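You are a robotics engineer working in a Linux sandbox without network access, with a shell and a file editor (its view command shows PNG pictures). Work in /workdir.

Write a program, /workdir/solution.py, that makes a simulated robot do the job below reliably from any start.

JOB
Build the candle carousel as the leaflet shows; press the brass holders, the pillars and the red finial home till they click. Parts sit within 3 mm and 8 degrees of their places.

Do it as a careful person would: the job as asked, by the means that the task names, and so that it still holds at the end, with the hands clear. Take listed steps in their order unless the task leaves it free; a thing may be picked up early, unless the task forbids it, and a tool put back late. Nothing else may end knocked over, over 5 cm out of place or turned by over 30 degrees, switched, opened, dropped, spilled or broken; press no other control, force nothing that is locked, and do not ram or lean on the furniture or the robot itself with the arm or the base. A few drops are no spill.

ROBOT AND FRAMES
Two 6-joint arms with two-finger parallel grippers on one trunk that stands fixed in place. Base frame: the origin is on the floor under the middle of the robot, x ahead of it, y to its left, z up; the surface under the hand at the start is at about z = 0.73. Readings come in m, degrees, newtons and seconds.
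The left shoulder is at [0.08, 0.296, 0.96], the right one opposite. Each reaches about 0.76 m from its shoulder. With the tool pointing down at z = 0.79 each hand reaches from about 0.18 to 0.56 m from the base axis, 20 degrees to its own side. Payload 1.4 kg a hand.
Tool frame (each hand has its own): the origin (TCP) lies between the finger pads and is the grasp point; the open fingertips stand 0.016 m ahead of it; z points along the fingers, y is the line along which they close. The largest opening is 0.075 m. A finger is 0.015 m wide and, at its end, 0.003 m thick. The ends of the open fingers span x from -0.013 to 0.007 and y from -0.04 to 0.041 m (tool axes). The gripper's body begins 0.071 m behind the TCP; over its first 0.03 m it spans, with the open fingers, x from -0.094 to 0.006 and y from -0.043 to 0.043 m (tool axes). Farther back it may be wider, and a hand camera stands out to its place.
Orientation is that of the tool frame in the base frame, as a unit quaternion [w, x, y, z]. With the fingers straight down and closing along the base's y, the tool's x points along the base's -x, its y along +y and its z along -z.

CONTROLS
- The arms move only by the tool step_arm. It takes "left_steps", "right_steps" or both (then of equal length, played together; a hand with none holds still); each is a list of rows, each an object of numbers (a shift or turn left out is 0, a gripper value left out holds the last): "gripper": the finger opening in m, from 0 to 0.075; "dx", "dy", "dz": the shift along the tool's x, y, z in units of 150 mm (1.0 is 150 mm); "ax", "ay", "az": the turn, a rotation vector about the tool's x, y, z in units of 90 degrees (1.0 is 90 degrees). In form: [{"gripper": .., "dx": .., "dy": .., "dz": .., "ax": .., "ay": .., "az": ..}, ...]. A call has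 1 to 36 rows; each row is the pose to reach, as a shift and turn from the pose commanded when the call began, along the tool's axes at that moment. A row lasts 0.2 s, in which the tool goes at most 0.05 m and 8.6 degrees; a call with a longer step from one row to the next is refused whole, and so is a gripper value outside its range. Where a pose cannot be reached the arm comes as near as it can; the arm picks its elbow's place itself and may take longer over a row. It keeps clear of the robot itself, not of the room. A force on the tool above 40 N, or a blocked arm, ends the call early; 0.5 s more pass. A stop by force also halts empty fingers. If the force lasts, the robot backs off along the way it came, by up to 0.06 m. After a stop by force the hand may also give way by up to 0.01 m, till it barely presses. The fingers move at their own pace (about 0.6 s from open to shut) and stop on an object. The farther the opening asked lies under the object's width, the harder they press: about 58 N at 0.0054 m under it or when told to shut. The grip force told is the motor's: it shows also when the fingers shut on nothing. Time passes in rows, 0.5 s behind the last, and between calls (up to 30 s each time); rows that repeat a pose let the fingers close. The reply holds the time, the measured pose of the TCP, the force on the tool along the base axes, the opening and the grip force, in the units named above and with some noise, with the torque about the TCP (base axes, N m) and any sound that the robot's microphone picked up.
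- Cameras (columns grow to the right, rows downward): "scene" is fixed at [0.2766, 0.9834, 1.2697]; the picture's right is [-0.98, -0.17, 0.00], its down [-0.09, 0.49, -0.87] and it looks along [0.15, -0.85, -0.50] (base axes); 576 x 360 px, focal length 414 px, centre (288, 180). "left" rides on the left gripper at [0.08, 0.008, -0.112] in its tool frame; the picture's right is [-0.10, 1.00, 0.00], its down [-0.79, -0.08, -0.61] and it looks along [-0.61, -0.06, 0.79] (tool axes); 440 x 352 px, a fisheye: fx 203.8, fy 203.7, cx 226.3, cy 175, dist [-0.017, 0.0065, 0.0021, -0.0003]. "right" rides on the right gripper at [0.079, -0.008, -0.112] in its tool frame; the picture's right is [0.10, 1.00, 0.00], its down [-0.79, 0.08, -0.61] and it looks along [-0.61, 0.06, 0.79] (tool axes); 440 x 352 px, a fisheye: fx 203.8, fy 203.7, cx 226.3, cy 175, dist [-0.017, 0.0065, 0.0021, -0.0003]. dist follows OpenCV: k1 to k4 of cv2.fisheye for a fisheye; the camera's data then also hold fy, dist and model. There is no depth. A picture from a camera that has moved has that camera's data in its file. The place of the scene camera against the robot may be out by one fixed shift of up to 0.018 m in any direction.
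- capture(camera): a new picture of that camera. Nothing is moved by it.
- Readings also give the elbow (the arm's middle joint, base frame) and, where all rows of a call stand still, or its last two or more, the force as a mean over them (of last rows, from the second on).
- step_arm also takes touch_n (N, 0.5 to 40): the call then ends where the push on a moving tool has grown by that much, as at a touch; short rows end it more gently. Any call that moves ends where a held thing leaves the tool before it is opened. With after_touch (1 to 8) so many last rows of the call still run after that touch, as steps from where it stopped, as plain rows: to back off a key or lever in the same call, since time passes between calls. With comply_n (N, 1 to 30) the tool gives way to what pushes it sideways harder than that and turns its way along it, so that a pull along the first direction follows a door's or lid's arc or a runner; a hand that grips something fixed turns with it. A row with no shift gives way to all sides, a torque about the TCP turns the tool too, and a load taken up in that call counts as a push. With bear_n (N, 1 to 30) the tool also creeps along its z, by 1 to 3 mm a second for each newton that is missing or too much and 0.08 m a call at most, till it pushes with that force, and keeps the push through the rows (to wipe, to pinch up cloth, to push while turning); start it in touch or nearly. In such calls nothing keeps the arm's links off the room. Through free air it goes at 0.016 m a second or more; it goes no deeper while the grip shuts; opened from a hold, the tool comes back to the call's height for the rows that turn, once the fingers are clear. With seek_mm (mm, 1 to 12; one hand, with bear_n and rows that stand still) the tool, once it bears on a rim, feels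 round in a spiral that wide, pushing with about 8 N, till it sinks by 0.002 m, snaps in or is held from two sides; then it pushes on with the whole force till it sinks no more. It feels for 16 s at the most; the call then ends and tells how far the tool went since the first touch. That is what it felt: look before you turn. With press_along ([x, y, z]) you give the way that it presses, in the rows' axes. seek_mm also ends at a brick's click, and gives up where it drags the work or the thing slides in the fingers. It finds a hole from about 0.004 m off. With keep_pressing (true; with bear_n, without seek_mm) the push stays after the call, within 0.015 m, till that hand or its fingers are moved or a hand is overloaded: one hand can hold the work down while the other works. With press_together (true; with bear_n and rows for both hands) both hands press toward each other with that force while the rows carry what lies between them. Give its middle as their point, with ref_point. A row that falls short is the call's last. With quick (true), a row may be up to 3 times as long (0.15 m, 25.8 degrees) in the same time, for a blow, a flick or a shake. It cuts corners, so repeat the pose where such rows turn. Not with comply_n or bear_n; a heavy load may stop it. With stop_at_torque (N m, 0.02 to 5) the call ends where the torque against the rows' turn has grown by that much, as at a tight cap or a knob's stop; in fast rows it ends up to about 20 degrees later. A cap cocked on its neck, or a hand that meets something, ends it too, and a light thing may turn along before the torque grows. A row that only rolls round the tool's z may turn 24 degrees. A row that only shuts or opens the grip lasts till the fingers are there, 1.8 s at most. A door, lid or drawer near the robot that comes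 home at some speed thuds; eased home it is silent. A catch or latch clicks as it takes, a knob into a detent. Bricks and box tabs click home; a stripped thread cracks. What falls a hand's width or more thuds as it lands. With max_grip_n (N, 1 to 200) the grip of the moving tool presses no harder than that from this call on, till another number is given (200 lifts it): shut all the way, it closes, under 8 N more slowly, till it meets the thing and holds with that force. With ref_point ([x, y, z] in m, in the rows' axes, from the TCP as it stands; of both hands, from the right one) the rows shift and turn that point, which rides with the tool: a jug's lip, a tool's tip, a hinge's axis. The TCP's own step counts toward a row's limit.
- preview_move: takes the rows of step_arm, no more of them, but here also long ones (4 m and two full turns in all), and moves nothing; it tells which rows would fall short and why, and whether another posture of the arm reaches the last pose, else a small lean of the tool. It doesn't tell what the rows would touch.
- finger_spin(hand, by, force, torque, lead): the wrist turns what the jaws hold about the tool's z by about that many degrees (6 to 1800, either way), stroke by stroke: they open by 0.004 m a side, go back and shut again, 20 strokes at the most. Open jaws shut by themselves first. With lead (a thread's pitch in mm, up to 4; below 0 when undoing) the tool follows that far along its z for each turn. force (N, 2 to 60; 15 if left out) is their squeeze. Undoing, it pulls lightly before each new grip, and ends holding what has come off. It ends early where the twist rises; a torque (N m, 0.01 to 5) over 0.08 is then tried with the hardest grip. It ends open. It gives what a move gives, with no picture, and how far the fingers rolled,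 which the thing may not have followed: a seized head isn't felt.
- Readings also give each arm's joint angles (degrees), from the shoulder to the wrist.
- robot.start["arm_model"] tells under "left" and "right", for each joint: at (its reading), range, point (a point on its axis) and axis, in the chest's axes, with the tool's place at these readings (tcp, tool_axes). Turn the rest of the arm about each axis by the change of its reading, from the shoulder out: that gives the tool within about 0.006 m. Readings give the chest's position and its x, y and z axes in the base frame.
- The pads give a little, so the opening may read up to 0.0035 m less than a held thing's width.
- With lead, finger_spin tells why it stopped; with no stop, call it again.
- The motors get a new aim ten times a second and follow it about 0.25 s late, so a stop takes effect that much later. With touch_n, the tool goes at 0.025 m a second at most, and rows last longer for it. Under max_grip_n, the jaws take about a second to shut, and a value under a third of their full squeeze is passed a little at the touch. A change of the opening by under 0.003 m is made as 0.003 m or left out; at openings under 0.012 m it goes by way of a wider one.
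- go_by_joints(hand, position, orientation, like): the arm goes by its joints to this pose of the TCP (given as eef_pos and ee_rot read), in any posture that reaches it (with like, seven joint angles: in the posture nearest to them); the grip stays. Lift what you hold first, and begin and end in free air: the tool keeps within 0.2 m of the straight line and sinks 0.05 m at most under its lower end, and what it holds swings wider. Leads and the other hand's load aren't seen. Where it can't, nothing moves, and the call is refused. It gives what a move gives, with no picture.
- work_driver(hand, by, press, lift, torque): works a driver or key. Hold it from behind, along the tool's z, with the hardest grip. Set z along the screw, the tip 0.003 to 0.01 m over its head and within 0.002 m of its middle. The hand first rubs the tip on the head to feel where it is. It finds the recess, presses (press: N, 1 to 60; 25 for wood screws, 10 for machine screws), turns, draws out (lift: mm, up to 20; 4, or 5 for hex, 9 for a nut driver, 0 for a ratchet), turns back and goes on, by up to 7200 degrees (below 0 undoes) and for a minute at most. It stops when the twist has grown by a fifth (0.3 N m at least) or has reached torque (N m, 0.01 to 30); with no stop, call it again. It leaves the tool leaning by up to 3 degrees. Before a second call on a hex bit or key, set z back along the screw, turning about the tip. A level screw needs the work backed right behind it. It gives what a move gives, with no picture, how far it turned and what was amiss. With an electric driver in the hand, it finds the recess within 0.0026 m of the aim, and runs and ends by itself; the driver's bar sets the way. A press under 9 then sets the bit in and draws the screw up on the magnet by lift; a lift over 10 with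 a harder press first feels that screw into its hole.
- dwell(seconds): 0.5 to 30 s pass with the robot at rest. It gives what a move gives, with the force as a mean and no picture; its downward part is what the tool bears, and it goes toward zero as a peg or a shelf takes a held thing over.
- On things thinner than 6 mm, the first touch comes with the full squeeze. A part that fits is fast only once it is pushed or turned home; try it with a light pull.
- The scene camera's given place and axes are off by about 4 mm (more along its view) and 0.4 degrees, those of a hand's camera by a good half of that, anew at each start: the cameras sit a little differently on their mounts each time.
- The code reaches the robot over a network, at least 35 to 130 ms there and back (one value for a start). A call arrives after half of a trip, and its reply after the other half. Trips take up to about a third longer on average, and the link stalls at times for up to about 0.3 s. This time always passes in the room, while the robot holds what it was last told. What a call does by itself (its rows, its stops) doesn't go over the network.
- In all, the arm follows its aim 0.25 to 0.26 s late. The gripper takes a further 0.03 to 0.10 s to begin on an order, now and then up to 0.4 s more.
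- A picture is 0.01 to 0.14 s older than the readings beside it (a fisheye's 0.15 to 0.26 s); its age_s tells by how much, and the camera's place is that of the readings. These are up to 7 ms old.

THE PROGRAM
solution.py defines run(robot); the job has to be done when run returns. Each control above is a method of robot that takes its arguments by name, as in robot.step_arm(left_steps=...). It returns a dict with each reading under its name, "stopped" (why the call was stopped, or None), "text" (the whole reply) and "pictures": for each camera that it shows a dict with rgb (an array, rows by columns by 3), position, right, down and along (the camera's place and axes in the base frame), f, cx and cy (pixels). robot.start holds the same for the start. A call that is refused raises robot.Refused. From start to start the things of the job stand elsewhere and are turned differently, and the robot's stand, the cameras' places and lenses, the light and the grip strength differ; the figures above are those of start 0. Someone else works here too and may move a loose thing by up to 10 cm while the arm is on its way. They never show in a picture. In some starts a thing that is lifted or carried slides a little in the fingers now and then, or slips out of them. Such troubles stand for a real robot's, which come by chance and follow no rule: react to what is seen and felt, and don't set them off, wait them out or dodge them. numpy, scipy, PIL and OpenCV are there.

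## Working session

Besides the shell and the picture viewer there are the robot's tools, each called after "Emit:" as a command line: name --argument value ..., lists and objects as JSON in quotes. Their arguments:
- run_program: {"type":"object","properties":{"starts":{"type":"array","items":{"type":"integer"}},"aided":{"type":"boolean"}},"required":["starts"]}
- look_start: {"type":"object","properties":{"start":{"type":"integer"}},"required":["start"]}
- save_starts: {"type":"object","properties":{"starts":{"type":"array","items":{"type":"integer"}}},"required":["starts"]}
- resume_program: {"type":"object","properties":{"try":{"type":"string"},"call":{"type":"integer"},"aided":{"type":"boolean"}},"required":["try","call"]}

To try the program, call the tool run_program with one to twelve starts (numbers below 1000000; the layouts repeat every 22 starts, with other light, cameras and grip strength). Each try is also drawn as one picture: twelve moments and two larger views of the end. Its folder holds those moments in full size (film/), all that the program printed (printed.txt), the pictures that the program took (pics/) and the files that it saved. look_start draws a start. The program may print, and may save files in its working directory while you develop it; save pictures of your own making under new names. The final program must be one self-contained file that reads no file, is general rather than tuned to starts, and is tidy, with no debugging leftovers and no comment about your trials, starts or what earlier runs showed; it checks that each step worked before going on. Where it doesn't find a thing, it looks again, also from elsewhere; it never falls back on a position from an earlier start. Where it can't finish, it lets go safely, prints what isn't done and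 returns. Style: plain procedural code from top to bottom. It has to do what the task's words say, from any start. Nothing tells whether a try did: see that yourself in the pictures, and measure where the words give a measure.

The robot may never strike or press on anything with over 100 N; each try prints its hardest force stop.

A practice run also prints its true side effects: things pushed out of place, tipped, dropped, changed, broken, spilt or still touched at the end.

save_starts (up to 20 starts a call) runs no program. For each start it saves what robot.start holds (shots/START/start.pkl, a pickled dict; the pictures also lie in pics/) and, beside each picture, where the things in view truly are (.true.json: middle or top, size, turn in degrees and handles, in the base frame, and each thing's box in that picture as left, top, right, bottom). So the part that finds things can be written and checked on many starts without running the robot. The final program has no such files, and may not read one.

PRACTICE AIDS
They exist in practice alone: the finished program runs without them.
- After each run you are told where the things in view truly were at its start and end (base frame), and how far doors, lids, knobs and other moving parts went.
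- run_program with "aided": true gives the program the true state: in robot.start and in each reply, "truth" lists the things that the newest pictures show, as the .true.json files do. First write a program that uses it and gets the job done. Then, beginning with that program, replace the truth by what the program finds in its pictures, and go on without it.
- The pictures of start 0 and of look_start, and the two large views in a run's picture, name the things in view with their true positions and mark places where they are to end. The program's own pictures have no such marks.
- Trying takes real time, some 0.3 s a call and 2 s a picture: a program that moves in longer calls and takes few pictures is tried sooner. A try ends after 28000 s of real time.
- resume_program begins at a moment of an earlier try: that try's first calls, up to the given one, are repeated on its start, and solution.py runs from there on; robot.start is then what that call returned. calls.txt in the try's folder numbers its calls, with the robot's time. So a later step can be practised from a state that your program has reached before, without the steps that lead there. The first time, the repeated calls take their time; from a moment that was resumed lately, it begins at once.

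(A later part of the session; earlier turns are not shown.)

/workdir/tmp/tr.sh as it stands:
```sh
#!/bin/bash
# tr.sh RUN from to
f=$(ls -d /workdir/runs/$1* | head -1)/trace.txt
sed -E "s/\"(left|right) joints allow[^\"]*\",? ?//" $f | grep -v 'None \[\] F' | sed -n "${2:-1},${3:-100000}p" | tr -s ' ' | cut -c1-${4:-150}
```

```bash
cd /workdir && tmp/tr.sh 026_start28 | grep -v 'vigour\|examine' | awk '/TURNTABLE/{f=1} f' | cut -c1-135
```

```text
 791/129 TURNTABLE turntable [0 0 6] cost 1.0
 791/129 plan turntable [ 26. -331. 3.] t1 h33 cost 1.0 right lean 35/0 at [-0. 0. 95.]
 814/131 at turntable share 0.60 cover 0.43 [ 0.5 0.3 -0.7 0.1 -0. -0. ] miss [-4.2 -0.37 -2.59]
 823/132 held turntable opening 7.0 share 0.63 moved [-0.4 -0.7 -0.9 -0.3 0.6 -1.1] lean 38/-0 at [ 5. 4. 102.]
 823/132 carry turntable cost 1.6 to seat
 844/134 measure 0.60 off [-2. -5.3 30.5] tilt [-0.1 1.7] F [-4. -4. -1.] TT [-0.1 1.6]
 848/136 measure 0.67 off [-5. -4.4 24.4] tilt [0.7 1.1] F [ 1. 1. -0.] TT [0.7 1.1]
 854/136 aimed [-0.4 0.1] from 3.4
 859/136 pushed 4 N reads [-0.9 -2. 5.5] F [2. 0. 1.]
 860/138 measure 0.72 off [ 0.3 -0.8 6.5] tilt [0.2 1. ] F [-1. 0. -1.] TT [0.2 1. ]
 864/138 pushed 3 N reads [-0.4 -1.9 -1.8] F [-2. -2. 6.]
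 865/140 measure 0.72 off [ 0.1 -1. -0.2] tilt [0.6 1.2] F [-2. -1. -3.] TT [0.6 1.2]
 872/142 SEATED? turntable click False share 0.67 off [-0. -1. -0.1] tilt [1.6 1.7]
 872/142 == call 578 fir
 872/142 hole at -16
 872/142 FIR fir 1 [-31. 0. 27.] cost 0.5
 872/142 plan fir 1 [-189. -96. 0.] t0 h173 cost 0.5 left lean -7/0 at [ 0. 0. 23.]
 900/144 at fir 1 share 0.76 cover 0.60 [-0. -0.1 -0.4 -0.1 0.3 -0. ] miss [-5.48 -3.24 -4.52]
 909/145 held fir 1 opening 24.1 share 0.78 moved [ 1.1 0.1 -2.3 0. -0.4 0. ] lean -7/0 at [ 1. 1. 21.]
 909/145 carry fir 1 cost 0.5 to seat
 924/147 measure 0.53 off [ 0.2 -3.3 19.6] tilt [-0.9 1. ] F [-2. 2. 0.] TT [2. 1.6]
 928/149 measure 0.56 off [ 1.3 -1. 10.8] tilt [-0.3 0.5] F [-3. 2. -0.] TT [1.9 1.2]
 928/149 aimed [-0.2 -0.3] from 3.8
 934/149 pushed 4 N reads [-1.8 -1.4 -2.7] F [-2. -0. 2.]
 935/151 measure 0.53 off [-0.4 1.1 0.3] tilt [4.8 1.1] F [ 0. -0. -0.] TT [-2. 1.2]
 943/153 SEATED? fir 1 click False share 0.60 off [-0.3 0.2 -0.9] tilt [0.4 1.1]
 943/153 == call 617 fir
 943/153 hole at 106
 966/154 spindle left opening 7.6 F [-0.3 -0.4 0.7]
 993/154 turned -105 miss [-3.6 -0.2 1. 0.1 0.3 -0.2] F [-3.8 0.1 0.2]
 999/155 hole at 6
 999/155 FIR fir 0 [ 16. -27. 27.] cost 1.1
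 999/155 plan fir 0 [ -20. -247. -0.] t1 h-157 cost 1.1 right lean 42/0 at [-0. 0. 24.]
1018/157 at fir 0 share 0.72 cover 0.20 [ 0.2 1. -0.3 -0.1 0.1 0. ] miss [-4.63 -5.42 -1.84]
1028/158 held fir 0 opening 24.4 share 0.56 moved [-0.4 -0.1 -0.9 0.1 0.2 -0. ] lean 42/0 at [-0. -0. 20.]
1028/158 carry fir 0 cost 2.7 to seat
1044/160 measure 0.48 off [-0.7 2. 21.3] tilt [ 0.6 -0.7] F [-1. -1. 0.] TT [-0.1 2.8]
1047/162 measure 0.54 off [ 1.8 0.1 11.2] tilt [-0.1 -0.5] F [-2. -2. 1.] TT [-0.2 2.8]
1056/162 aimed [-0.7 -0.6] from 6.0
1060/162 pushed 4 N reads [ 4.1 -0.5 -1.6] F [-1. 0. 5.]
1062/164 measure 0.59 off [-0.6 -0.8 0.2] tilt [-1.1 0. ] F [-1. 0. 0.] TT [-1.3 2.1]
1068/165 look right fit 0.60 innov [-0.2 -0. -0.2 0.1 0.1 0.2] base [ 0.8 -0.5 0.5]
1068/166 look left fit 0.57 innov [ 0.4 0.4 0.1 0. 0. -0.1] base [-0.7 1. -0.4]
1068/166 SEATED? fir 0 click False share 0.66 off [ 0.5 0. -0.7] tilt [ 1.2 -0.3]
1068/166 == call 680 fir
1068/166 hole at 130
1096/167 spindle left opening 8.1 F [ 0.6 -0.5 -0.3]
1129/167 turned -115 miss [-4.4 -1.5 1.4 0.2 0.2 -0.4] F [-3.4 0.6 -1.6]
1135/168 look left fit 0.55 innov [ 0.8 1.7 -0.3 -0.3 -0.1 0.1] base [ 1.4 -0.3 -0.1]
1135/168 hole at 14
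1135/168 FIR fir 2 [16. 27. 27.] cost 1.5
1135/168 plan fir 2 [-198. -267. -12.] t1 h-164 cost 1.5 right lean -14/0 at [-0. 1. 27.]
1154/170 at fir 2 share 0.59 cover 0.76 [ 0.2 0.1 0.1 -0.1 0.2 0. ] miss [-0.01 -1.1 -0.59]
1161/171 held fir 2 opening 24.1 share 0.63 moved [ 0.3 -0.1 -0.7 0.3 -0.4 0.1] lean -15/-0 at [-0. 1. 27.]
1161/171 carry fir 2 cost 1.2 to seat
1179/173 measure 0.59 off [-6.8 3. 21. ] tilt [ 1.1 -0.9] F [-4. -2. 0.] TT [1.4 0.2]
1183/175 measure 0.51 off [-1.2 -0.6 13.4] tilt [1.2 0.3] F [2. 2. 1.] TT [1.4 0.1]
1192/175 aimed [0.8 1. ] from 6.4
1197/175 pushed 4 N reads [0.7 0.9 3.5] F [-2. -2. 5.]
1198/177 measure 0.54 off [ 3.7 -3.6 7.2] tilt [-0.8 -3.5] F [ 0. -0. 0.] TT [-1.7 -0.8]
1205/179 measure 0.55 off [ 2.8 -2.9 7.4] tilt [-1.4 -0.3] F [3. 4. 1.] TT [-2.6 -0.4]
1211/179 aimed [0.2 0.3] from 1.0
1216/179 pushed 4 N reads [ 1.8 1.4 -1.8] F [1. 1. 4.]
1217/181 measure 0.54 off [-2.3 2.5 -0.4] tilt [-0.8 -1.1] F [ 0. -1. -0.] TT [-2.6 -0.5]
1223/183 SEATED? fir 2 click False share 0.36 off [-2.6 1.2 -0.6] tilt [-4.2 1.5]
1223/183 == call 753 candle
1223/183 CANDLE candle 0 [61. 61. 24.] cost 0.3
1223/183 plan candle 0 [-145. -170. 0.] t0 h0 cost 0.3 left lean 14/0 at [-0. -0. 38.]
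1254/185 at candle 0 share 0.83 cover 0.64 [ 0.1 -0.4 -0.1 0.1 0.1 -0. ] miss [-0.66 -0.58 -3.24]
1264/186 held candle 0 opening 12.9 share 0.84 moved [-2. -0.2 -0.1 0.1 -1.2 -0. ] lean 13/0 at [-1. 2. 36.]
1264/186 carry candle 0 cost 0.4 to seat
1277/188 measure 0.76 off [-1. 0.5 30.1] tilt [ 0.5 -0. ] F [-1. 0. 0.] TT 
1281/190 measure 0.75 off [ 1.1 -0.9 23.9] tilt [-0.8 0.5] F [2. 0. 0.] TT 
1289/190 aimed [ 1.2 -0.3] from -0.2
1293/190 pushed 4 N reads [-0.4 -0.2 1.6] F [ 0. -1. 1.]
1294/192 measure 0.72 off [0.1 0.1 2.3] tilt [0.1 0.2] F [-1. 0. -1.] TT 
1298/192 pushed 3 N reads [-0.2 0.5 -0.9] F [-1. -1. 6.]
1300/194 measure 0.71 off [ 0.3 -0.1 0.8] tilt [0.4 0.3] F [-1. 0. -1.] TT 
1305/196 look right fit 0.53 innov [ 0.3 -0.2 -0.2 0. 0.1 -0. ] base [ 0.6 -0.9 0.3]
1305/196 SEATED? candle 0 click False share 0.84 off [-0. 0.2 -0.5] tilt [-0.2 0.4]
1305/196 == call 803 candle
1305/196 CANDLE candle 1 [ 61. -61. 24.] cost 0.9
1305/196 plan candle 1 [-145. -230. 0.] t0 h0 cost 0.9 right lean 35/0 at [ 0. 0. 48.]
1334/198 at candle 1 share 0.84 cover 0.47 [ 0.8 -0.4 -0.4 0.3 0.3 0. ] miss [-1.77 0.21 -1.02]
1344/199 held candle 1 opening 12.6 share 0.87 moved [-2.6 -0.3 0.4 0.3 -1.6 -0.2] lean 34/-0 at [-1. 1. 40.]
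1344/199 carry candle 1 cost 1.0 to seat
1361/201 look left fit 0.61 innov [-0.2 0.4 0.3 -0. -0.2 -0.2] base [-1.7 1.1 -0.5]
1361/201 measure 0.82 off [ 5.2 0.7 35.8] tilt [-0.3 -1.1] F [-4. -1. 0.] TT 
1365/203 measure 0.70 off [-2.3 0.4 21.5] tilt [-0.4 0.6] F [1. 1. 1.] TT 
1373/203 aimed [-1.8 -0.9] from 5.9
1378/203 pushed 4 N reads [-3.7 -2.4 14. ] F [-4. -2. 6.]
1379/204 look right fit 0.63 innov [ 1.9 -0.4 -0.2 -0. 0. 0.4] base [ 1.4 -1. 0.5]
1379/205 look left fit 0.61 innov [-0.3 -0.4 -0.3 -0. 0. -0. ] base [-1.4 0.9 -0.5]
1379/205 measure 0.79 off [-1.2 -3. 16. ] tilt [-0. 2.3] F [-2. -2. -1.] TT 
1383/207 measure 0.76 off [-1.8 -0.2 14.2] tilt [0.3 0.7] F [ 6. 2. -0.] TT 
1391/207 aimed [0.1 0.1] from 0.2
1396/207 pushed 4 N reads [-0.7 -2.2 0. ] F [0. 1. 2.]
1397/208 look right fit 0.59 innov [1.2 0.5 0.4 0.1 0.1 0.2] base [ 1.2 -0.5 0.3]
1397/209 look left fit 0.60 innov [-0.1 0.1 0. 0.1 -0. -0.1] base [-1.3 0.8 -0.4]
1397/209 measure 0.68 off [ 1.1 -1.5 1.6] tilt [0.7 1.6] F [-1. 0. -1.] TT 
1401/209 pushed 3 N reads [ 0.7 -2.2 -0.9] F [-2. -1. 5.]
1402/210 look right fit 0.57 innov [-0.1 0. 0.3 -0. -0. 0. ] base [ 1.2 -0.8 0.4]
1402/211 look left fit 0.60 innov [-0.1 -0.3 0. -0. 0. -0. ] base [-1.3 0.7 -0.3]
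1402/211 measure 0.72 off [ 1. -1.4 0.9] tilt [0.8 1.6] F [-2. -0. -1.] TT 
1408/213 SEATED? candle 1 click False share 0.83 off [ 0.1 -0.4 0.2] tilt [-1.2 -1.2]
1408/213 == call 869 candle
1408/213 CANDLE candle 2 [-61. 61. 24.] cost 0.6
1408/213 plan candle 2 [-145. -290. 0.] t0 h0 cost 0.6 right lean 28/0 at [-0. -0. 48.]
1433/215 at candle 2 share 0.85 cover 0.61 [ 0.3 -0.6 -0.3 0. 0.3 -0. ] miss [-1.57 -0.43 0.35]
1439/216 held candle 2 opening 12.9 share 0.88 moved [-1.8 0.3 1. -0.2 -0.7 0.2] lean 28/0 at [-0. 0. 49.]
1439/216 carry candle 2 cost 0.6 to seat
1453/217 look right fit 0.53 innov [-1.3 -0.9 1.9 0.1 -0. 0. ] base [ 0.1 -1.8 -0.1]
1453/218 measure 0.83 off [ 0.9 -3.7 28.4] tilt [0.3 0.5] F [-3. -4. 0.] TT 
1457/220 measure 0.82 off [ 2.2 -0.4 24.4] tilt [-0.5 -1. ] F [0. 1. 1.] TT 
1466/220 aimed [0.8 1.1] from -0.8
1469/220 pushed 4 N reads [ 0.5 -0.9 1.2] F [-2. -3. 4.]
1470/221 look right fit 0.52 innov [-0. -0.5 -0.3 0.1 0.1 -0. ] base [ 0.4 -0.6 -0.7]
1470/222 look left fit 0.57 innov [-0.6 0. 0.3 -0.1 -0. -0.1] base [-0.3 0.9 0.6]
1470/222 measure 0.73 off [ 0.6 -0.3 2.2] tilt [ 0.4 -1.4] F [-1. -2. -0.] TT 
1474/222 pushed 3 N reads [-0. -1.2 0.4] F [-2. -1. 6.]
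1476/223 look right fit 0.52 innov [ 0.3 0.2 0.1 0. -0.1 -0.1] base [ 0.1 -0.9 -0.7]
1476/224 look left fit 0.56 innov [-0.2 -0.2 -0.1 0. 0. -0. ] base [-0.1 0.9 0.8]
1476/224 measure 0.75 off [ 0.4 -0.4 2. ] tilt [ 0.5 -1.1] F [-0. -1. -0.] TT 
1480/224 pushed 3 N reads [ 0.3 -0.6 0.2] F [-1. -2. 5.]
1481/225 look right fit 0.52 innov [ 0. -0.2 0. 0. -0. -0. ] base [ 0. -1.1 -0.7]
1481/226 look left fit 0.56 innov [-0.1 -0.4 -0.2 -0.1 -0.1 -0. ] base [-0.1 1.1 0.7]
1481/226 measure 0.72 off [ 0.7 -0.1 1.8] tilt [ 0.4 -1.1] F [2. 3. 0.] TT 
1484/226 pushed 3 N reads [ 0.5 -0.9 0.2] F [0. 1. 7.]
1486/227 look right fit 0.52 innov [ 0.1 0.1 0.1 -0.1 0. 0. ] base [ 0.3 -1. -0.7]
1486/228 look left fit 0.55 innov [-0.2 -0.4 0.1 0. 0. 0. ] base [-0.2 1.1 0.8]
1486/228 measure 0.72 off [ 0.7 -0.1 2. ] tilt [ 0.4 -1.1] F [2. 2. 0.] TT 
1492/230 SEATED? candle 2 click False share 0.82 off [ 0.3 -0.4 1.4] tilt [ 0.8 -0.4]
1492/230 == call 925 candle
1492/230 CANDLE candle 3 [-61. -61. 24.] cost 0.2
1492/230 plan candle 3 [-145. -350. 0.] t0 h0 cost 0.2 right lean 0/0 at [ 0. -0. 38.]
1513/232 at candle 3 share 0.80 cover 0.68 [-0.1 0.1 -0.1 -0.1 0.3 0. ] miss [ 0.33 -0.63 -0.26]
1519/233 held candle 3 opening 12.9 share 0.82 moved [-1.4 -0.1 0.1 0.3 -1. 0. ] lean -0/0 at [-1. -1. 39.]
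1519/233 carry candle 3 cost 0.3 to seat
1532/235 measure 0.61 off [-1.7 -0.5 25.5] tilt [-0.6 -0.6] F [-0. 1. 1.] TT 
1536/237 measure 0.70 off [ 0.8 1.2 21.9] tilt [0.2 0.1] F [-4. -3. 0.] TT 
1544/237 aimed [-0.9 -0.7] from 6.5
1549/237 pushed 4 N reads [-1.6 -0.6 1.4] F [1. 1. 1.]
1550/239 measure 0.67 off [-0.3 -1.1 1.6] tilt [0.1 1.7] F [0. 0. 0.] TT 
1554/239 pushed 3 N reads [-0.7 -1.4 -0.4] F [-1. -1. 6.]
1555/241 measure 0.61 off [ 0.1 -1.4 0.9] tilt [-0.2 1.8] F [ 1. 1. -1.] TT 
1561/243 SEATED? candle 3 click False share 0.78 off [-0.2 -0.9 0.2] tilt [-0.3 -1.3]
1561/243 == call 971 crossbar
1561/243 CROSSBAR crossbar [ 0 0 135] cost 1.2
1561/243 plan crossbar [ 118. -240. 12.] t0 h0 cost 1.2 right lean 16/-12 at [ -0. -69. 7.]
1581/245 at crossbar share 0.74 cover 0.08 [ 0.1 0.1 -0.1 0.1 -0.2 -0.1] miss [-2.4 -0.7 -1.02]
1590/246 held crossbar opening 24.6 share 0.74 moved [-0.6 0.6 -0.2 1.1 -0.3 -1.2] lean 15/-11 at [ -1. -69. 7.]
1590/246 carry crossbar cost 1.0 to seat
1600/248 measure 0.74 off [ 2.3 -0.7 68.6] tilt [1.5 0.2] F [-0. -0. 1.] TT [-1.8 -1. ]
1607/250 measure 0.76 off [-3.4 -2.4 58.1] tilt [-0.9 -2.1] F [5. 4. 2.] TT [-1.9 -1. ]
1615/250 aimed [-0.2 -0.2] from 0.9
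1620/250 pushed 4 N reads [ -9.8 -10.4 33.8] F [-0. -0. -0.]
1621/252 measure 0.74 off [-1.3 3.9 35.3] tilt [ 0.6 -7.2] F [-2. -2. -2.] TT [-2.5 -2.5]
1626/252 pushed 3 N reads [ -7.8 -11.7 9.1] F [2. 2. 3.]
1627/254 measure 0.82 off [-0.5 4.2 17.9] tilt [-0.9 -1.1] F [ 0. 0. -1.] TT [-2.5 -2.7]
1634/256 measure 0.80 off [-2.6 -0.8 27.1] tilt [ 1.9 -1.5] F [-4. -2. -2.] TT [-2.5 -2.7]
1641/256 aimed [ 0.1 -0.3] from 4.4
1646/256 pushed 4 N reads [-5.5 -7.8 12.9] F [-0. 0. 8.]
1647/258 measure 0.84 off [ 0.1 0.4 14.8] tilt [ 2. -1.] F [-1. -0. -0.] TT [-2.3 -2.9]
1660/260 measure 0.82 off [-1.1 -3.1 14.2] tilt [-1.3 -0.5] F [-3. -2. 17.] TT [-1.5 -1.1]
1669/260 aimed [-1.2 -2.2] from 3.8
1674/260 pushed 4 N reads [ 0.3 -2.1 2.1] F [-2. -2. 4.]
1675/262 measure 0.72 off [ 0.3 -1.5 1.4] tilt [-2.4 -0.3] F [2. 1. 1.] TT [-0.3 -0.3]
1682/264 SEATED? crossbar click False share 0.62 off [ 0.2 -0.9 0.5] tilt [-0.4 -0.7]
1682/264 == call 1049 fan
1682/264 FAN fan [ 0 0 146] cost 0.3
1682/264 plan fan [ 87. 343. 0.] t0 h87 cost 0.3 left lean 21/0 at [-0. 0. 27.]
1705/266 at fan share 0.56 cover 0.15 [-0. 0.2 -0. 0. -0.1 -0. ] miss [-2.61 1.58 -3.8 ]
1712/267 held fan opening 28.3 share 0.55 moved [ 0. -0.2 -1.3 0.6 0.1 -0.2] lean 21/0 at [ 1. -0. 27.]
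1712/267 carry fan cost 0.4 to seat
1725/269 measure 0.45 off [ 3.1 -2.8 50.7] tilt [-0.7 1.1] F [-1. -0. 1.] TT [-0.3 -0.2]
1729/271 measure 0.45 off [-0.6 0.8 42.2] tilt [-0.2 -0.3] F [ 2. -1. 0.] TT [-0.3 -0.1]
1732/271 aimed [-0.1 0.1] from 2.1
1737/271 pushed 4 N reads [ 2.4 0.7 24.6] F [-1. 0. 0.]
1738/273 measure 0.48 off [ 1.8 0.3 25.2] tilt [-2.9 -1.1] F [-1. 1. -1.] TT [-0.5 -0. ]
1745/273 pushed 3 N reads [-2.7 -0.2 -0.9] F [ 2. -1. 11.]
1746/275 measure 0.51 off [-1.1 -0.8 0.3] tilt [-1. -1.1] F [-0. -0. -2.] TT [-0.1 -0.5]
1752/276 look left fit 0.55 innov [ 0.9 -0.3 0.8 0.4 0.5 0.1] base [-0.4 1.3 -0.2]
1752/277 SEATED? fan click False share 0.53 off [-0.5 -0.7 1.1] tilt [-0.2 -0.4]
1752/277 == call 1091 finial
1752/277 FINIAL finial [ 0 0 177] cost 4.5
1752/277 plan finial [-182. -322. 10.] t89 h-136 cost 4.5 left lean -105/0 at [-3. -1. 14.]
1770/278 plan finial [-181. -322. 10.] t89 h-131 cost 4.5 right lean -91/0 at [-3. -1. 15.]
1790/279 plan finial [-181. -322. 9.] t89 h-131 cost 4.6 right lean -91/0 at [-3. -1. 15.]
1794/280 plan finial [-181. -322. 9.] t89 h-131 cost 4.6 right lean -91/0 at [-3. -1. 15.]
1797/281 plan finial [-181. -322. 9.] t89 h-131 cost 4.6 right lean -91/0 at [-3. -1. 15.]
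1801/282 == call 1116 finial
1801/282 FINIAL finial [ 0 0 177] cost 4.6
1801/282 plan finial [-181. -322. 9.] t88 h-131 cost 4.6 right lean -91/0 at [-3. -1. 15.]
1808/283 plan finial [-181. -323. 8.] t87 h-131 cost 4.6 right lean -91/0 at [-3. -1. 15.]
1811/284 plan finial [-180. -322. 8.] t87 h-131 cost 4.6 right lean -91/0 at [-3. -1. 15.]
1815/285 plan finial [-180. -322. 8.] t87 h-132 cost 4.6 right lean -91/0 at [-3. -1. 15.]
1818/286 plan finial [-180. -322. 7.] t87 h-132 cost 4.6 right lean -91/0 at [-3. -1. 15.]
1822/287 == call 1136 finial
1822/287 FINIAL finial [ 0 0 177] cost 4.5
1822/287 plan finial [-180. -322. 7.] t88 h-132 cost 4.5 left lean 105/-0 at [-3. -1. 14.]
1833/287 no way for left [ 0.26 -0.23 0.82] leeway 49 gaps [35.27 -2.29]
1833/287 plan finial [-180. -322. 7.] t88 h-132 cost 5.3 right lean -105/0 at [-3. -1. 14.]
1840/288 plan finial [-181. -322. 8.] t88 h-132 cost 5.2 right lean -105/0 at [-3. -1. 14.]
1844/289 plan finial [-181. -322. 8.] t88 h-131 cost 5.1 right lean -105/0 at [-3. -1. 14.]
1847/290 plan finial [-181. -322. 8.] t88 h-131 cost 5.2 right lean -105/0 at [-3. -1. 14.]
1851/291 == call 1154 finial
1851/291 FINIAL finial [ 0 0 177] cost 4.9
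1851/291 plan finial [-181. -322. 8.] t88 h-131 cost 4.9 right lean -91/0 at [-3. -1. 15.]
1868/293 at finial share 0.79 cover 0.68 [ 0.1 0.2 0.3 -0.2 0.1 -0.2] miss [-0.17 0.85 -1.65]
1874/294 held finial opening 18.5 share 0.82 moved [-0.6 0. -0. 0.1 0.6 -0.3] lean -90/-0 at [-4. -1. 15.]
1874/294 carry finial cost 4.3 to rest
1893/295 laid finial [-131. -92. 10.] t89 h-50
1893/296 == call 1176 finial
1893/296 FINIAL finial [ 0 0 177] cost 2.5
1893/296 plan finial [-133. -93. 10.] t90 h-50 cost 2.5 right lean 63/-0 at [-3. 0. 16.]
1910/298 at finial share 0.82 cover 0.84 [-0.3 -0.1 0. -0.5 -0.4 -0.1] miss [-0.5 -1.92 -1.64]
1917/299 held finial opening 18.5 share 0.71 moved [-0.9 -0. -0.7 0.1 0.1 0.2] lean 62/-1 at [-3. 0. 14.]
1917/299 carry finial cost 2.4 to seat
1934/300 look right fit 0.44 innov [-0.1 -0. -0.4 0.3 -0.2 0.3] base [ 0.4 -0.9 0.4]
1934/301 measure 0.61 off [ 0.3 2.5 16.2] tilt [0.3 1. ] F [ 2. 3. -0.] TT [-0.2 -0.2]
1937/303 measure 0.57 off [-0.5 1. 13.2] tilt [0.7 1.2] F [-3. -3. -0.] TT [-0.2 -0.1]
1942/303 aimed [0.3 0. ] from 3.7
1947/303 pushed 4 N reads [-1.3 1.4 0.8] F [-0. -1. 4.]
1948/305 measure 0.59 off [-0.9 -1. 3.5] tilt [ 1.3 -1.4] F [ 1. -0. -0.] TT [-0.4 -0.4]
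1953/305 !! right None ['heard: snap'] F [-0.1 -0.1 10.1]
1953/305 pushed 9 N reads [-0.1 -2.7 -3.3] F [-0. -0. 10.]
1958/307 SEATED? finial click True share 0.65 off [-0.1 -0.4 1.1] tilt [ 0.2 -0.3]
```

```bash
cd /workdir && for s in 29 30; do echo == $s; tmp/tr.sh 026_start$s | grep -v 'vigour\|examine' | awk '/CROSSBAR/{f=1} f' | cut -c1-135; done; echo == 31;  tmp/tr.sh 026_start31 | grep -v 'vigour' | awk '/TURNTABLE/{f=1} f' | cut -c1-135
```

```text
== 29
 267/39 CROSSBAR crossbar [ 0 0 135] cost 0.8
 267/39 plan crossbar [ 118. -240. 12.] t0 h0 cost 0.8 right lean 24/-6 at [ -0. -27. 7.]
 287/41 at crossbar share 0.70 cover 0.35 [ 0.1 -0. 0.1 0. -0.1 0. ] miss [-2.26 -0.01 -1.68]
 296/42 held crossbar opening 23.4 share 0.66 moved [-1.5 -0.4 -0.2 2.8 -0.4 -1.1] lean 24/-3 at [ -0. -28. 8.]
 296/42 carry crossbar cost 0.6 to seat
 310/43 look right fit 0.66 innov [-1.2 -0. -0.1 -0.3 0.2 0.5] base [ 0.2 -1.2 -0.2]
 310/44 look left fit 0.62 innov [-2. 0.3 -1.5 0.3 -0.1 -0.3] base [-0.6 1. -0.2]
 310/44 measure 0.53 off [-6.2 1.2 62.6] tilt [1.2 0.6] F [4. 3. 1.] TT [2.3 1.5]
 313/46 measure 0.65 off [ 6.2 1.9 68.1] tilt [-2.3 -3. ] F [-2. -1. -1.] TT [1.8 1.7]
 322/46 aimed [-0. 0.] from 4.1
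 327/46 pushed 4 N reads [ 2.9 -1.3 37.8] F [-0. -0. 0.]
 328/47 look right fit 0.66 innov [ 1.8 -1. -0.1 0. -0. -0. ] base [ 0.7 -1. 0.5]
 328/48 look left fit 0.60 innov [-0.3 0.1 0.2 -0. -0. 0. ] base [-0.9 0.9 -0.3]
 328/48 measure 0.70 off [ 3.1 -1.5 38.4] tilt [0.8 2.5] F [-2. -1. -1.] TT [0.6 0.3]
 334/48 pushed 3 N reads [10.1 5.1 15.8] F [2. 1. 9.]
 335/49 look right fit 0.63 innov [ 0.4 -0.7 0.2 -0.1 0. 0. ] base [ 1.1 -1. 0.1]
 335/50 look left fit 0.61 innov [-0.5 0. 0.1 -0. -0.1 0. ] base [-1.1 1.1 -0.3]
 335/50 measure 0.68 off [ 2.9 1.1 18.4] tilt [-0.4 -2.2] F [-2. -0. -1.] TT [2.5 2.6]
 339/52 measure 0.67 off [ 2. 0.5 18.5] tilt [-0.7 -3.2] F [ 3. 2. -1.] TT [1.5 2.8]
 346/52 aimed [-0. 0.1] from -0.1
 350/52 pushed 4 N reads [ 3.9 6.1 12.2] F [-1. -1. 6.]
 351/53 look right fit 0.67 innov [ 1.3 -0.9 0.7 0.2 -0. 0.2] base [ 0.8 -1.1 0.4]
 351/54 look left fit 0.63 innov [-0.1 -0.2 -0.1 -0. -0.1 0. ] base [-1. 1.1 -0.3]
 351/54 measure 0.68 off [ 0.3 1.3 16.9] tilt [-0.7 -3.8] F [-0. -0. -1.] TT [2. 2.9]
 356/54 pushed 8 N reads [ 3.8 4.8 11.4] F [-0. -0. 12.]
 357/55 look right fit 0.66 innov [ 1. -0.9 0.2 0.1 0.1 0. ] base [ 1.1 -1.1 0.6]
 357/56 look left fit 0.63 innov [-0. 0.2 0. -0.1 0. 0. ] base [-1.2 1.2 -0.4]
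 357/56 measure 0.67 off [-0.7 -0.1 15.3] tilt [ 0. -3.2] F [-1. -1. -2.] TT [1.9 2.7]
 362/58 measure 0.69 off [ 0.6 1.5 15.2] tilt [ 0.3 -0.3] F [ 4. 2. -0.] TT [0.2 1.6]
 364/58 aimed [0.4 0. ] from -0.1
 368/58 pushed 4 N reads [-0.2 -1.5 0.5] F [-2. -2. 3.]
 370/59 look right fit 0.68 innov [ 1.7 -0.8 0.5 0.1 0.1 0.3] base [ 1.1 -1.4 0.4]
 370/60 look left fit 0.61 innov [-0.2 0. -0.3 -0.1 -0. -0. ] base [-1.1 1.3 -0.4]
 370/60 measure 0.63 off [ 1.2 -0.9 2.4] tilt [0.8 0.9] F [ 0. -1. -2.] TT [0.3 0.2]
 374/60 pushed 3 N reads [ 0.5 -1.2 -0.2] F [-2. -2. 4.]
 375/61 look right fit 0.67 innov [ 0.9 -0.7 0.4 0.2 0.1 -0. ] base [ 1.3 -1.4 0.5]
 375/62 look left fit 0.62 innov [-0.4 0.2 -0.1 -0. -0. 0. ] base [-1.4 1.5 -0.6]
 375/62 measure 0.62 off [ 1.5 -0.9 2.1] tilt [0.8 0.7] F [ 0. 0. -1.] TT [0.2 0.1]
 379/62 pushed 3 N reads [ 0.9 -0.6 -0.5] F [-2. -3. 3.]
 380/63 look right fit 0.67 innov [ 0.9 -1.1 0.1 0. -0. -0.1] base [ 1.4 -1.4 0.6]
 380/64 look left fit 0.62 innov [-0.3 0.2 -0. -0. 0. 0. ] base [-1.4 1.5 -0.6]
 380/64 measure 0.62 off [ 2. -0.6 1.6] tilt [1. 0.4] F [-1. -1. -1.] TT [ 0.4 -0. ]
 385/64 pushed 3 N reads [ 1.3 -1.1 -0.7] F [-3. -2. 4.]
 386/65 look right fit 0.64 innov [ 0.2 -0.6 0.2 0. -0.1 -0. ] base [ 1.4 -1.5 0.6]
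 386/66 look left fit 0.62 innov [-0.3 0.2 0.1 -0. 0. 0.1] base [-1.4 1.5 -0.6]
 386/66 measure 0.63 off [ 1.6 -0.7 1.4] tilt [1. 0.3] F [ 1. -2. -1.] TT [0.2 0. ]
 391/67 look right fit 0.65 innov [ 2. -0.8 -0.5 0. 0.4 -0.1] base [ 1.4 -2. -0. ]
 391/68 look left fit 0.62 innov [0. 0.5 1.4 0.1 0.2 0.1] base [-1.3 2.5 -0.4]
 391/68 SEATED? crossbar click False share 0.70 off [ 2.8 -0.9 0.3] tilt [ 1.1 -0.2]
 391/68 == call 262 fan
 391/68 FAN fan [ 0 0 146] cost 0.3
 391/68 plan fan [ 50. 351. -0.] t0 h-117 cost 0.3 left lean 21/-0 at [ 0. 0. 27.]
 413/70 at fan share 0.54 cover 0.27 [ 0.3 0.2 0. -0. -0.1 0.1] miss [-0.99 0.57 -2.48]
 420/71 held fan opening 28.4 share 0.48 moved [-0.1 -0.2 -0.6 0.7 0.1 -0.1] lean 21/-0 at [ 1. 0. 25.]
 420/71 carry fan cost 0.4 to seat
 433/73 measure 0.45 off [ 0.8 -0.9 49.4] tilt [1. 0.1] F [ 3. -2. 1.] TT [0.2 0.1]
 437/75 measure 0.44 off [-1.1 1. 41.1] tilt [-0.3 0.1] F [ 3. -2. 2.] TT [ 0.6 -0. ]
 442/75 aimed [-0.2 -0.1] from 1.1
 446/75 pushed 4 N reads [-2.9 0.9 24.2] F [-0. 1. 0.]
 448/77 look right fit 0.54 innov [ 1.4 -0.3 1.1 -0.1 0.1 0.1] base [ 0.6 -1.3 0.2]
 448/77 measure 0.49 off [-1.3 1.1 25. ] tilt [ 2.1 -0.8] F [ 2. -1. -1.] TT [0.3 0.2]
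 454/77 pushed 3 N reads [ 2.2 -0.1 0.2] F [ 2. -1. 11.]
 455/79 look right fit 0.57 innov [-0.9 0.4 -0.7 0.1 -0.2 0. ] base [ 0.4 -0.9 0.3]
 455/79 measure 0.47 off [ 1.4 -0.8 0.9] tilt [ 0.6 -0. ] F [ 1. -2. -0.] TT [0.5 0.2]
 461/80 look left fit 0.57 innov [ 2.1 1.4 0.1 -0. 0.4 -0.1] base [-0. 1.2 -0.4]
 461/81 look right fit 0.55 innov [ 1.2 -0.5 -0.2 0.1 0.2 0. ] base [ 0.1 -1.3 0.6]
 461/81 SEATED? fan click False share 0.51 off [0.7 0. 0.5] tilt [ 0.4 -0.4]
 461/81 == call 304 finial
 461/81 FINIAL finial [ 0 0 177] cost 2.5
 461/81 plan finial [-168. -433. -2.] t91 h-4 cost 2.5 right lean 63/0 at [-3. -0. 16.]
 476/82 LOST finial [-168. -433. -2.] t91 h-4
 488/84 == call 318 finial
 488/84 FINIAL finial [ 0 0 177] cost inf
 488/84 no plan [-178. -505. 2.] t115 h-111
 488/84 LOST finial [-178. -505. 2.] t115 h-111
 488/84 no way for right [ 0.19 -0.45 0.98] leeway 13 gaps [ 35.14 -34.22]
 495/86 == call 323 finial
 495/86 FINIAL finial [ 0 0 177] cost inf
 495/86 no plan [-178. -505. 2.] t115 h-115
 495/86 LOST finial [-178. -505. 2.] t115 h-115
 495/86 no way for right [ 0.19 -0.45 0.98] leeway 13 gaps [ 34.91 -34.26]
 501/88 == call 328 finial
 501/88 FINIAL finial [ 0 0 177] cost inf
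 501/88 no plan [-178. -506. 2.] t115 h-116
== 30
 269/39 CROSSBAR crossbar [ 0 0 135] cost 3.0
 269/39 plan crossbar [ 118. -240. 12.] t0 h0 cost 3.0 right lean 24/-24 at [ -1. -70. 8.]
 292/41 look right fit 0.37 innov [-2.9 -0.7 -3. -0.1 0. 0.2] base [ 0. 0. -0.]
 292/41 at crossbar share 0.68 cover -0.14 [ 0.5 -0.4 0.2 -0.3 -1. 0.2] miss [-0.16 -2.79 -4.81]
 301/42 look right fit 0.32 innov [-1.4 -0.6 -1.1 -0.2 0. 0. ] base [-0. 0. -0.]
 301/42 held crossbar opening 25.2 share 0.70 moved [-0.5 -1.2 -0.4 0.8 0.5 0.5] lean 25/-24 at [ -2. -70. 8.]
 301/42 carry crossbar cost 1.8 to seat
 313/44 measure 0.70 off [-3.3 0.3 61.2] tilt [0.7 1. ] F [-2. -0. 0.] TT [-0.3 0. ]
 316/46 measure 0.70 off [ 0.6 -1.6 54.2] tilt [0.3 0.4] F [2. 2. 0.] TT [-0.4 0. ]
 325/46 aimed [0.5 0.1] from 6.5
 330/46 pushed 4 N reads [-3. -4.2 37.3] F [-2. -1. 1.]
 332/48 measure 0.82 off [-5.7 -4.1 58.3] tilt [ 4.4 -14.7] F [ 1. 0. -1.] TT [-2.4 0.6]
 345/49 look right fit 0.68 innov [-5.3 -0.9 -4.3 0.1 0.4 0. ] base [0. 0. 0.]
 345/50 refit 0.16
 345/50 measure 0.74 off [-70.1 -15.5 -6.6] tilt [16.7 -9.9] F [1. 1. 2.] TT [-1.1 -0.3]
 354/50 aimed [-0.8 -0.6] from -1.5
 358/50 pushed 4 N reads [ -9.4 -10.2 27.6] F [-2. -2. 3.]
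 359/51 look right fit 0.67 innov [-2.9 -1.1 -3. -0. 0.1 -0. ] base [-0.3 0.2 0.2]
 359/52 measure 0.75 off [-21.2 -7.5 25.4] tilt [ -3.1 -10.8] F [5. 4. 2.] TT [2.1 0.3]
 364/52 pushed 3 N reads [ -8.8 -11.7 23.8] F [0. 0. 5.]
 365/54 measure 0.76 off [-20.3 -10.7 24.6] tilt [ -3.8 -11.3] F [4. 4. 4.] TT [2.5 1.3]
 369/54 pushed 3 N reads [ -8.4 -14.2 21.8] F [ 0. 2. 10.]
 370/56 measure 0.77 off [-25.7 -13.8 24.5] tilt [ -3.3 -10.2] F [-3. -3. -2.] TT [2.5 1.3]
 374/56 pushed 3 N reads [-10.9 -19.8 17.2] F [2. 2. 6.]
 376/58 refit 0.15
 376/58 measure 0.29 off [-51.7 -22.1 21.2] tilt [ 4.5 -20.3] F [ 2. -0. -0.] TT [1.1 0.4]
 384/58 !! right None ['right hand out of reach, approached as far as the arm can: row 29 (row 29: the arm would meet the other arm; sh
 386/58 LOST crossbar [-91. -78. 88.] t30 h-10
 387/58 !! right None ['right hand out of reach, approached as far as the arm can: row 4 (row 4: the arm would meet the other arm; shor
 397/58 no way for left [0.31 0.01 1.01] leeway -16 gaps [45.08 28.45]
 397/59 no way for left [0.31 0.1 1.01] leeway -4 gaps [45.08 27.37]
 397/60 == call 251 crossbar
 397/60 CROSSBAR crossbar [ 0 0 135] cost inf
 397/60 no plan [ -60. -113. 0.] t1 h171
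 397/60 LOST crossbar [ -60. -113. 0.] t1 h171
 406/60 no way for right [ 0.4 -0.22 1.01] leeway -16 gaps [28.85 38.02]
 406/61 no way for right [ 0.4 -0.13 1.01] leeway -9 gaps [28.85 37.56]
 406/62 == call 256 crossbar
 406/62 CROSSBAR crossbar [ 0 0 135] cost 1.7
 406/62 plan crossbar [-94. -67. 20.] t0 h50 cost 1.7 left lean 8/24 at [ 1. -68. 7.]
 413/63 LOST crossbar [-94. -67. 20.] t0 h50
 413/63 no way for left [0.31 0.02 1.01] leeway -16 gaps [37.74 28.42]
 413/64 no way for left [0.3 0.1 1.01] leeway -1 gaps [37.74 27.63]
 413/65 preview [-21. 31. 58. 88. -10. -44.] 21 every row is in reach
 413/65 preview [-21. 31. 58. 88. -10. -44.] 21 every row is in reach
 413/65 preview [-21. 31. 58. 88. -10. -44.] 21 every row is in reach
 413/65 no way for left [0.36 0.21 1.01] leeway 1 gaps [37.74 38.62]
 429/67 no way for right [ 0.4 -0.13 1.01] leeway -16 gaps [28.9 37.94]
 429/68 no way for right [ 0.35 -0.32 1.01] leeway -7 gaps [28.9 37.32]
 429/69 no way for left [0.37 0.13 1.01] leeway -16 gaps [35.19 37.97]
 429/70 preview [-9. 42. 40. 89. -0. 10.] 24 every row is in reach
 429/70 preview [-9. 42. 40. 89. -0. 10.] 24 every row is in reach
 429/70 preview [-9. 42. 40. 89. -0. 10.] 24 every row is in reach
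 429/70 no way for left [0.44 0.28 1.01] leeway -0 gaps [35.19 37.39]
 429/71 no way for right [ 0.41 -0.21 1.01] leeway -16 gaps [28.9 38.12]
 429/72 no way for right [ 0.36 -0.38 1.01] leeway -18 gaps [28.9 22.51]
 429/73 == call 282 crossbar
 440/74 preview [ -3. 34. 53. 87. -5. -12.] 21 every row is in reach
 440/74 preview [ -3. 34. 53. 87. -5. -12.] 13 every row is in reach
 440/74 preview [ -3. 34. 53. 87. -5. -12.] 13 every row is in reach
 440/74 no way for left [0.41 0.32 1.01] leeway 2 gaps [30.18 38.16]
 446/75 no way for right [ 0.38 -0.16 1.01] leeway -10 gaps [28.94 37.41]
 449/77 == call 298 crossbar
 449/77 CROSSBAR crossbar [ 0 0 135] cost inf
 449/77 no plan [-74. -83. 0.] t0 h-43
 449/77 LOST crossbar [-74. -83. 0.] t0 h-43
 456/77 no way for left [0.31 0.02 1.01] leeway -16 gaps [35.23 28.36]
 456/78 no way for left [0.32 0.09 1.01] leeway -14 gaps [35.23 27.68]
 456/79 == call 303 crossbar
 456/79 CROSSBAR crossbar [ 0 0 135] cost inf
 456/79 no plan [-71. -83. -0.] t0 h-85
== 31
 197/26 TURNTABLE turntable [0 0 6] cost 1.4
 197/26 plan turntable [ 99. -400. -1.] t1 h2 cost 1.4 right lean 42/0 at [-0. 0. 95.]
 208/27 examine turntable t0:0.59+0.44 t3:0.57+0.47 t108:0.25+0.38 t42:0.12+0.41 t41:0.11+0.42
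 217/28 at turntable share 0.51 cover 0.26 [ 0.3 0.1 -0.5 -0. 0.4 0.1] miss [-0.47 -0.37 -2.62]
 223/28 MISSED turntable 0.0
 225/28 LOST turntable [ 99. -399. -1.] t4 h14
 232/30 examine turntable t30:0.40+0.22 t41:0.11+0.22 t106:0.13+0.22
 232/30 == call 143 turntable
 232/30 TURNTABLE turntable [0 0 6] cost inf
 232/30 no plan [ 142. -393. -14.] t30 h-32
 232/30 LOST turntable [ 142. -393. -14.] t30 h-32
 241/32 examine turntable t42:0.56+0.18 t105:0.16+0.17 t42:0.10+0.15
 241/32 == call 151 turntable
 241/32 TURNTABLE turntable [0 0 6] cost inf
 241/32 no plan [ 112. -399. 4.] t42 h-20
 241/32 LOST turntable [ 112. -399. 4.] t42 h-20
 250/34 examine turntable t41:0.60+0.21 t23:0.22+0.19 t104:0.21+0.19
 250/34 == call 159 turntable
 250/34 TURNTABLE turntable [0 0 6] cost inf
 250/34 no plan [ 116. -398. -0.] t41 h-21
```

```bash
cd /workdir && ls runs/026_start22/pics | head -20; cat tmp/mont.py; python tmp/mont.py tmp/a.png 0.7 4 r $(ls runs/026_start22/pics/*.png | head -8)
```

```text
000_left.json
000_left.png
000_right.json
000_right.png
000_scene.json
000_scene.png
007_left.json
007_left.png
011_left.json
011_left.png
016_right.json
016_right.png
021_right.json
021_right.png
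027_right.json
027_right.png
028_right.json
028_right.png
029_right.json
029_right.png
import sys,cv2,numpy as np
# usage: mont.py out scale cols [r] files...
out,sc,cols=sys.argv[1],float(sys.argv[2]),int(sys.argv[3]); fs=sys.argv[4:]
rot=False
if fs[0]=='r': rot=True; fs=fs[1:]
crop=None
if ',' in fs[0]: crop=[int(x) for x in fs[0].split(',')]; fs=fs[1:]
ims=[]
for f in fs:
    im=cv2.imread(f)
    if crop: im=im[crop[1]:crop[3],crop[0]:crop[2]]
    if rot: im=im[::-1,::-1]
    im=cv2.resize(im,None,fx=sc,fy=sc,interpolation=cv2.INTER_CUBIC if sc>=1 else cv2.INTER_AREA)
    cv2.putText(im,f.split('/')[-1][:-4],(3,12),0,0.45,(0,255,255),1)
    ims.append(im)
H=max(i.shape[0] for i in ims);W=max(i.shape[1] for i in ims)
rows=(len(ims)+cols-1)//cols
M=np.zeros((rows*H,cols*W,3),np.uint8)
for k,i in enumerate(ims): M[k//cols*H:k//cols*H+i.shape[0],k%cols*W:k%cols*W+i.shape[1]]=i
cv2.imwrite(out,M)
```

```bash
cd /workdir && python tmp/mont.py tmp/a.png 0.6 4 r $(ls runs/026_start22/pics/*.png | grep -v scene)
```

```text
(no output)
```

View /workdir/tmp/a.png

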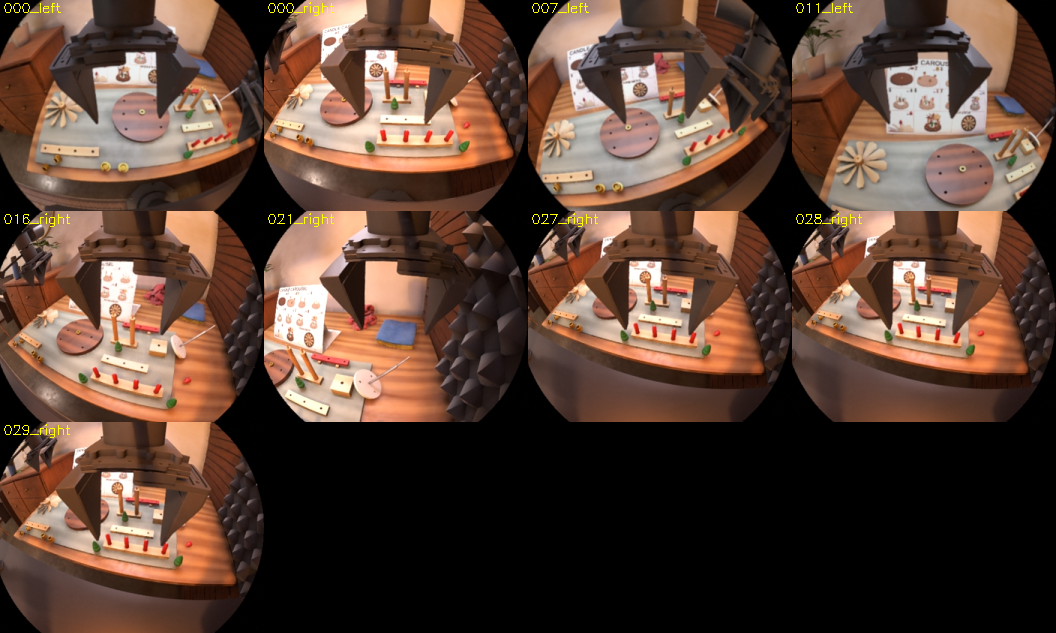

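```bash
cd /workdir && echo == 35; tmp/tr.sh 026_start35 | grep -v 'vigour\|examine\|look ' | awk '/FIR/{f=1} f' | cut -c1-125 | head -90
```

```text
== 35
 262/39 FIR fir 2 [-31. 0. 27.] cost 0.8
 262/39 plan fir 2 [-182. -142. -0.] t1 h-170 cost 0.8 left lean -7/-0 at [-0. -0. 27.]
 286/41 at fir 2 share 0.63 cover 0.87 [-0.2 -0.1 0.3 0.3 0. 0. ] miss [ 1.39 1.6 -3.69]
 295/42 held fir 2 opening 24.6 share 0.52 moved [-0. 0.5 -0.3 -1.3 -0.4 -0.2] lean -6/-3 at [-1. -0. 24.]
 295/42 carry fir 2 cost 2.2 to seat
 306/44 measure 0.62 off [ 3.5 -2.6 24.2] tilt [-1.2 0.6] F [-4. 2. 0.] TT [ 0.3 -0.1]
 308/44 !! left None ['left hand out of reach, approached as far as the arm can: row 1 (row 1: the arm would meet the other a
 308/44 resume refused it found no way there; nothing moved
 309/46 measure 0.61 off [ 4.3 -2.7 24.2] tilt [-1.1 0.7] F [-3. 4. 0.] TT [ 0.3 -0.1]
 315/46 !! left None ['left hand out of reach, approached as far as the arm can: row 2 (row 2: the arm would meet the other a
 319/46 aimed [-0.6 0.9] from -1.2
 320/46 !! left None ['left hand out of reach, approached as far as the arm can: row 4 (row 4: the arm would meet the other a
 322/46 pushed 4 N reads [-2.7 1.2 5.6] F [-1. -0. 1.]
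 323/48 measure 0.61 off [-1.3 -1.8 7. ] tilt [ 4.5 -0. ] F [0. 1. 0.] TT [-2.5 1. ]
 329/50 measure 0.62 off [-1. -1.9 6.9] tilt [1.2 0.2] F [ 3. -2. 1.] TT [-3. 1.2]
 335/50 aimed [ 0.4 -0.1] from 0.2
 339/50 pushed 4 N reads [-2.3 -1.6 -2.2] F [-2. 1. 4.]
 341/52 measure 0.58 off [-0.5 -0.4 -0.3] tilt [ 1.1 -0.2] F [ 0. -1. 1.] TT [-3. 1.5]
 345/52 !! left None ['left hand out of reach, approached as far as the arm can: row 3 (row 3: the arm would meet the other a
 346/54 SEATED? fir 2 click False share 0.65 off [-0.4 -1.3 -0.3] tilt [-0.4 -0. ]
 346/54 == call 234 fir
 346/54 hole at 93
 368/55 spindle left opening 7.2 F [ 1.7 -1.5 0.7]
 392/55 turned -95 miss [-2.6 -1.9 0.6 0.2 0.1 0.2] F [-2.4 -0.6 -0.2]
 398/56 hole at 1
 398/56 FIR fir 0 [ 16. -27. 27.] cost 1.0
 398/56 plan fir 0 [ -35. -141. 0.] t1 h-166 cost 1.0 right lean 42/0 at [ 0. -0. 24.]
 418/58 at fir 0 share 0.71 cover 0.29 [ 0.2 0. -0. 0.1 -0. 0. ] miss [-2.14 2.75 -2.24]
 427/59 held fir 0 opening 24.3 share 0.61 moved [-0.6 -0.2 -0.2 0.3 0. -0.1] lean 42/-0 at [-2. 0. 21.]
 427/59 carry fir 0 cost 1.7 to seat
 438/61 measure 0.62 off [ 1.3 0. 19.8] tilt [-0.5 0.3] F [-3. -2. 1.] TT [0.4 2.3]
 441/63 measure 0.57 off [ 0.6 0.3 10.7] tilt [ 0.2 -0.2] F [ 0. -0. 2.] TT [0.5 2.4]
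 446/63 aimed [-0.1 -0. ] from 4.8
 451/63 pushed 4 N reads [ 4.2 -0.7 -2.2] F [-0. 2. 5.]
 452/65 measure 0.62 off [-0.3 -1. 0.3] tilt [-2.7 2.5] F [ 1. 1. -1.] TT [-2.2 1.6]
 458/67 SEATED? fir 0 click False share 0.70 off [-0.8 -0.9 -0.7] tilt [-0. -0.8]
 458/67 == call 292 fir
 458/67 hole at 131
 490/68 spindle left opening 7.5 F [ 1. -1.5 -0.8]
 524/68 turned -111 miss [-3.7 -2.2 0.6 0.4 0.2 -0.6] F [-4. 0.3 -0.1]
 530/69 hole at 18
 530/69 FIR fir 1 [16. 27. 27.] cost 1.2
 530/69 plan fir 1 [ -98. -275. -0.] t0 h-164 cost 1.2 right lean 42/0 at [-2. -1. 26.]
 545/70 LOST fir 1 [ -98. -275. -0.] t0 h-164
 560/72 == call 329 fir
 560/72 hole at 18
 560/72 FIR fir 1 [16. 27. 27.] cost 1.2
 560/72 plan fir 1 [ -98. -275. -0.] t0 h-150 cost 1.2 right lean 42/-0 at [-2. -1. 26.]
 568/73 LOST fir 1 [ -98. -275. -0.] t0 h-150
 579/75 == call 341 fir
 579/75 hole at 18
 579/75 FIR fir 1 [16. 27. 27.] cost 1.2
 579/75 plan fir 1 [ -98. -275. -0.] t0 h-114 cost 1.2 right lean 42/-0 at [-2. -1. 26.]
 588/76 LOST fir 1 [ -98. -275. -0.] t0 h-114
 598/78 == call 353 fir
 598/78 hole at 18
 598/78 FIR fir 1 [16. 27. 27.] cost 1.2
 598/78 plan fir 1 [ -98. -275. 0.] t0 h-125 cost 1.2 right lean 42/-0 at [-2. -1. 26.]
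 607/79 LOST fir 1 [ -98. -275. 0.] t0 h-125
 621/81 == call 366 fir
 621/81 hole at 18
 621/81 FIR fir 1 [16. 27. 27.] cost 1.2
 621/81 plan fir 1 [ -98. -276. -0.] t0 h-171 cost 1.2 right lean 42/-0 at [-2. -1. 26.]
 629/82 LOST fir 1 [ -98. -276. -0.] t0 h-171
 643/84 == call 379 fir
 643/84 hole at 18
 643/84 FIR fir 1 [16. 27. 27.] cost 1.2
 643/84 plan fir 1 [ -98. -275. -0.] t0 h-130 cost 1.2 right lean 42/-0 at [-2. -1. 26.]
 652/85 LOST fir 1 [ -98. -275. -0.] t0 h-130
 666/87 == call 392 fir
 666/87 hole at 18
 666/87 FIR fir 1 [16. 27. 27.] cost 1.2
 666/87 plan fir 1 [ -98. -275. -0.] t0 h-135 cost 1.2 right lean 42/-0 at [-2. -1. 26.]
 674/88 LOST fir 1 [ -98. -275. -0.] t0 h-135
 688/90 == call 405 fir
 688/90 hole at 18
 688/90 FIR fir 1 [16. 27. 27.] cost 1.2
 688/90 plan fir 1 [ -98. -275. -0.] t0 h-117 cost 1.2 right lean 42/0 at [-2. -1. 26.]
 696/91 LOST fir 1 [ -98. -275. -0.] t0 h-117
 710/93 == call 418 fir
 710/93 hole at 18
 710/93 FIR fir 1 [16. 27. 27.] cost 1.2
 710/93 plan fir 1 [ -98. -275. -0.] t1 h-138 cost 1.2 right lean 42/-0 at [-2. -1. 26.]
 718/94 LOST fir 1 [ -98. -275. -0.] t1 h-138
 732/96 == call 431 fir
 732/96 hole at 18
 732/96 FIR fir 1 [16. 27. 27.] cost 1.2
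 732/96 plan fir 1 [ -98. -275. -0.] t0 h-115 cost 1.2 right lean 42/0 at [-2. -1. 26.]
 740/97 LOST fir 1 [ -98. -275. -0.] t0 h-115
 754/99 == call 444 fir
```

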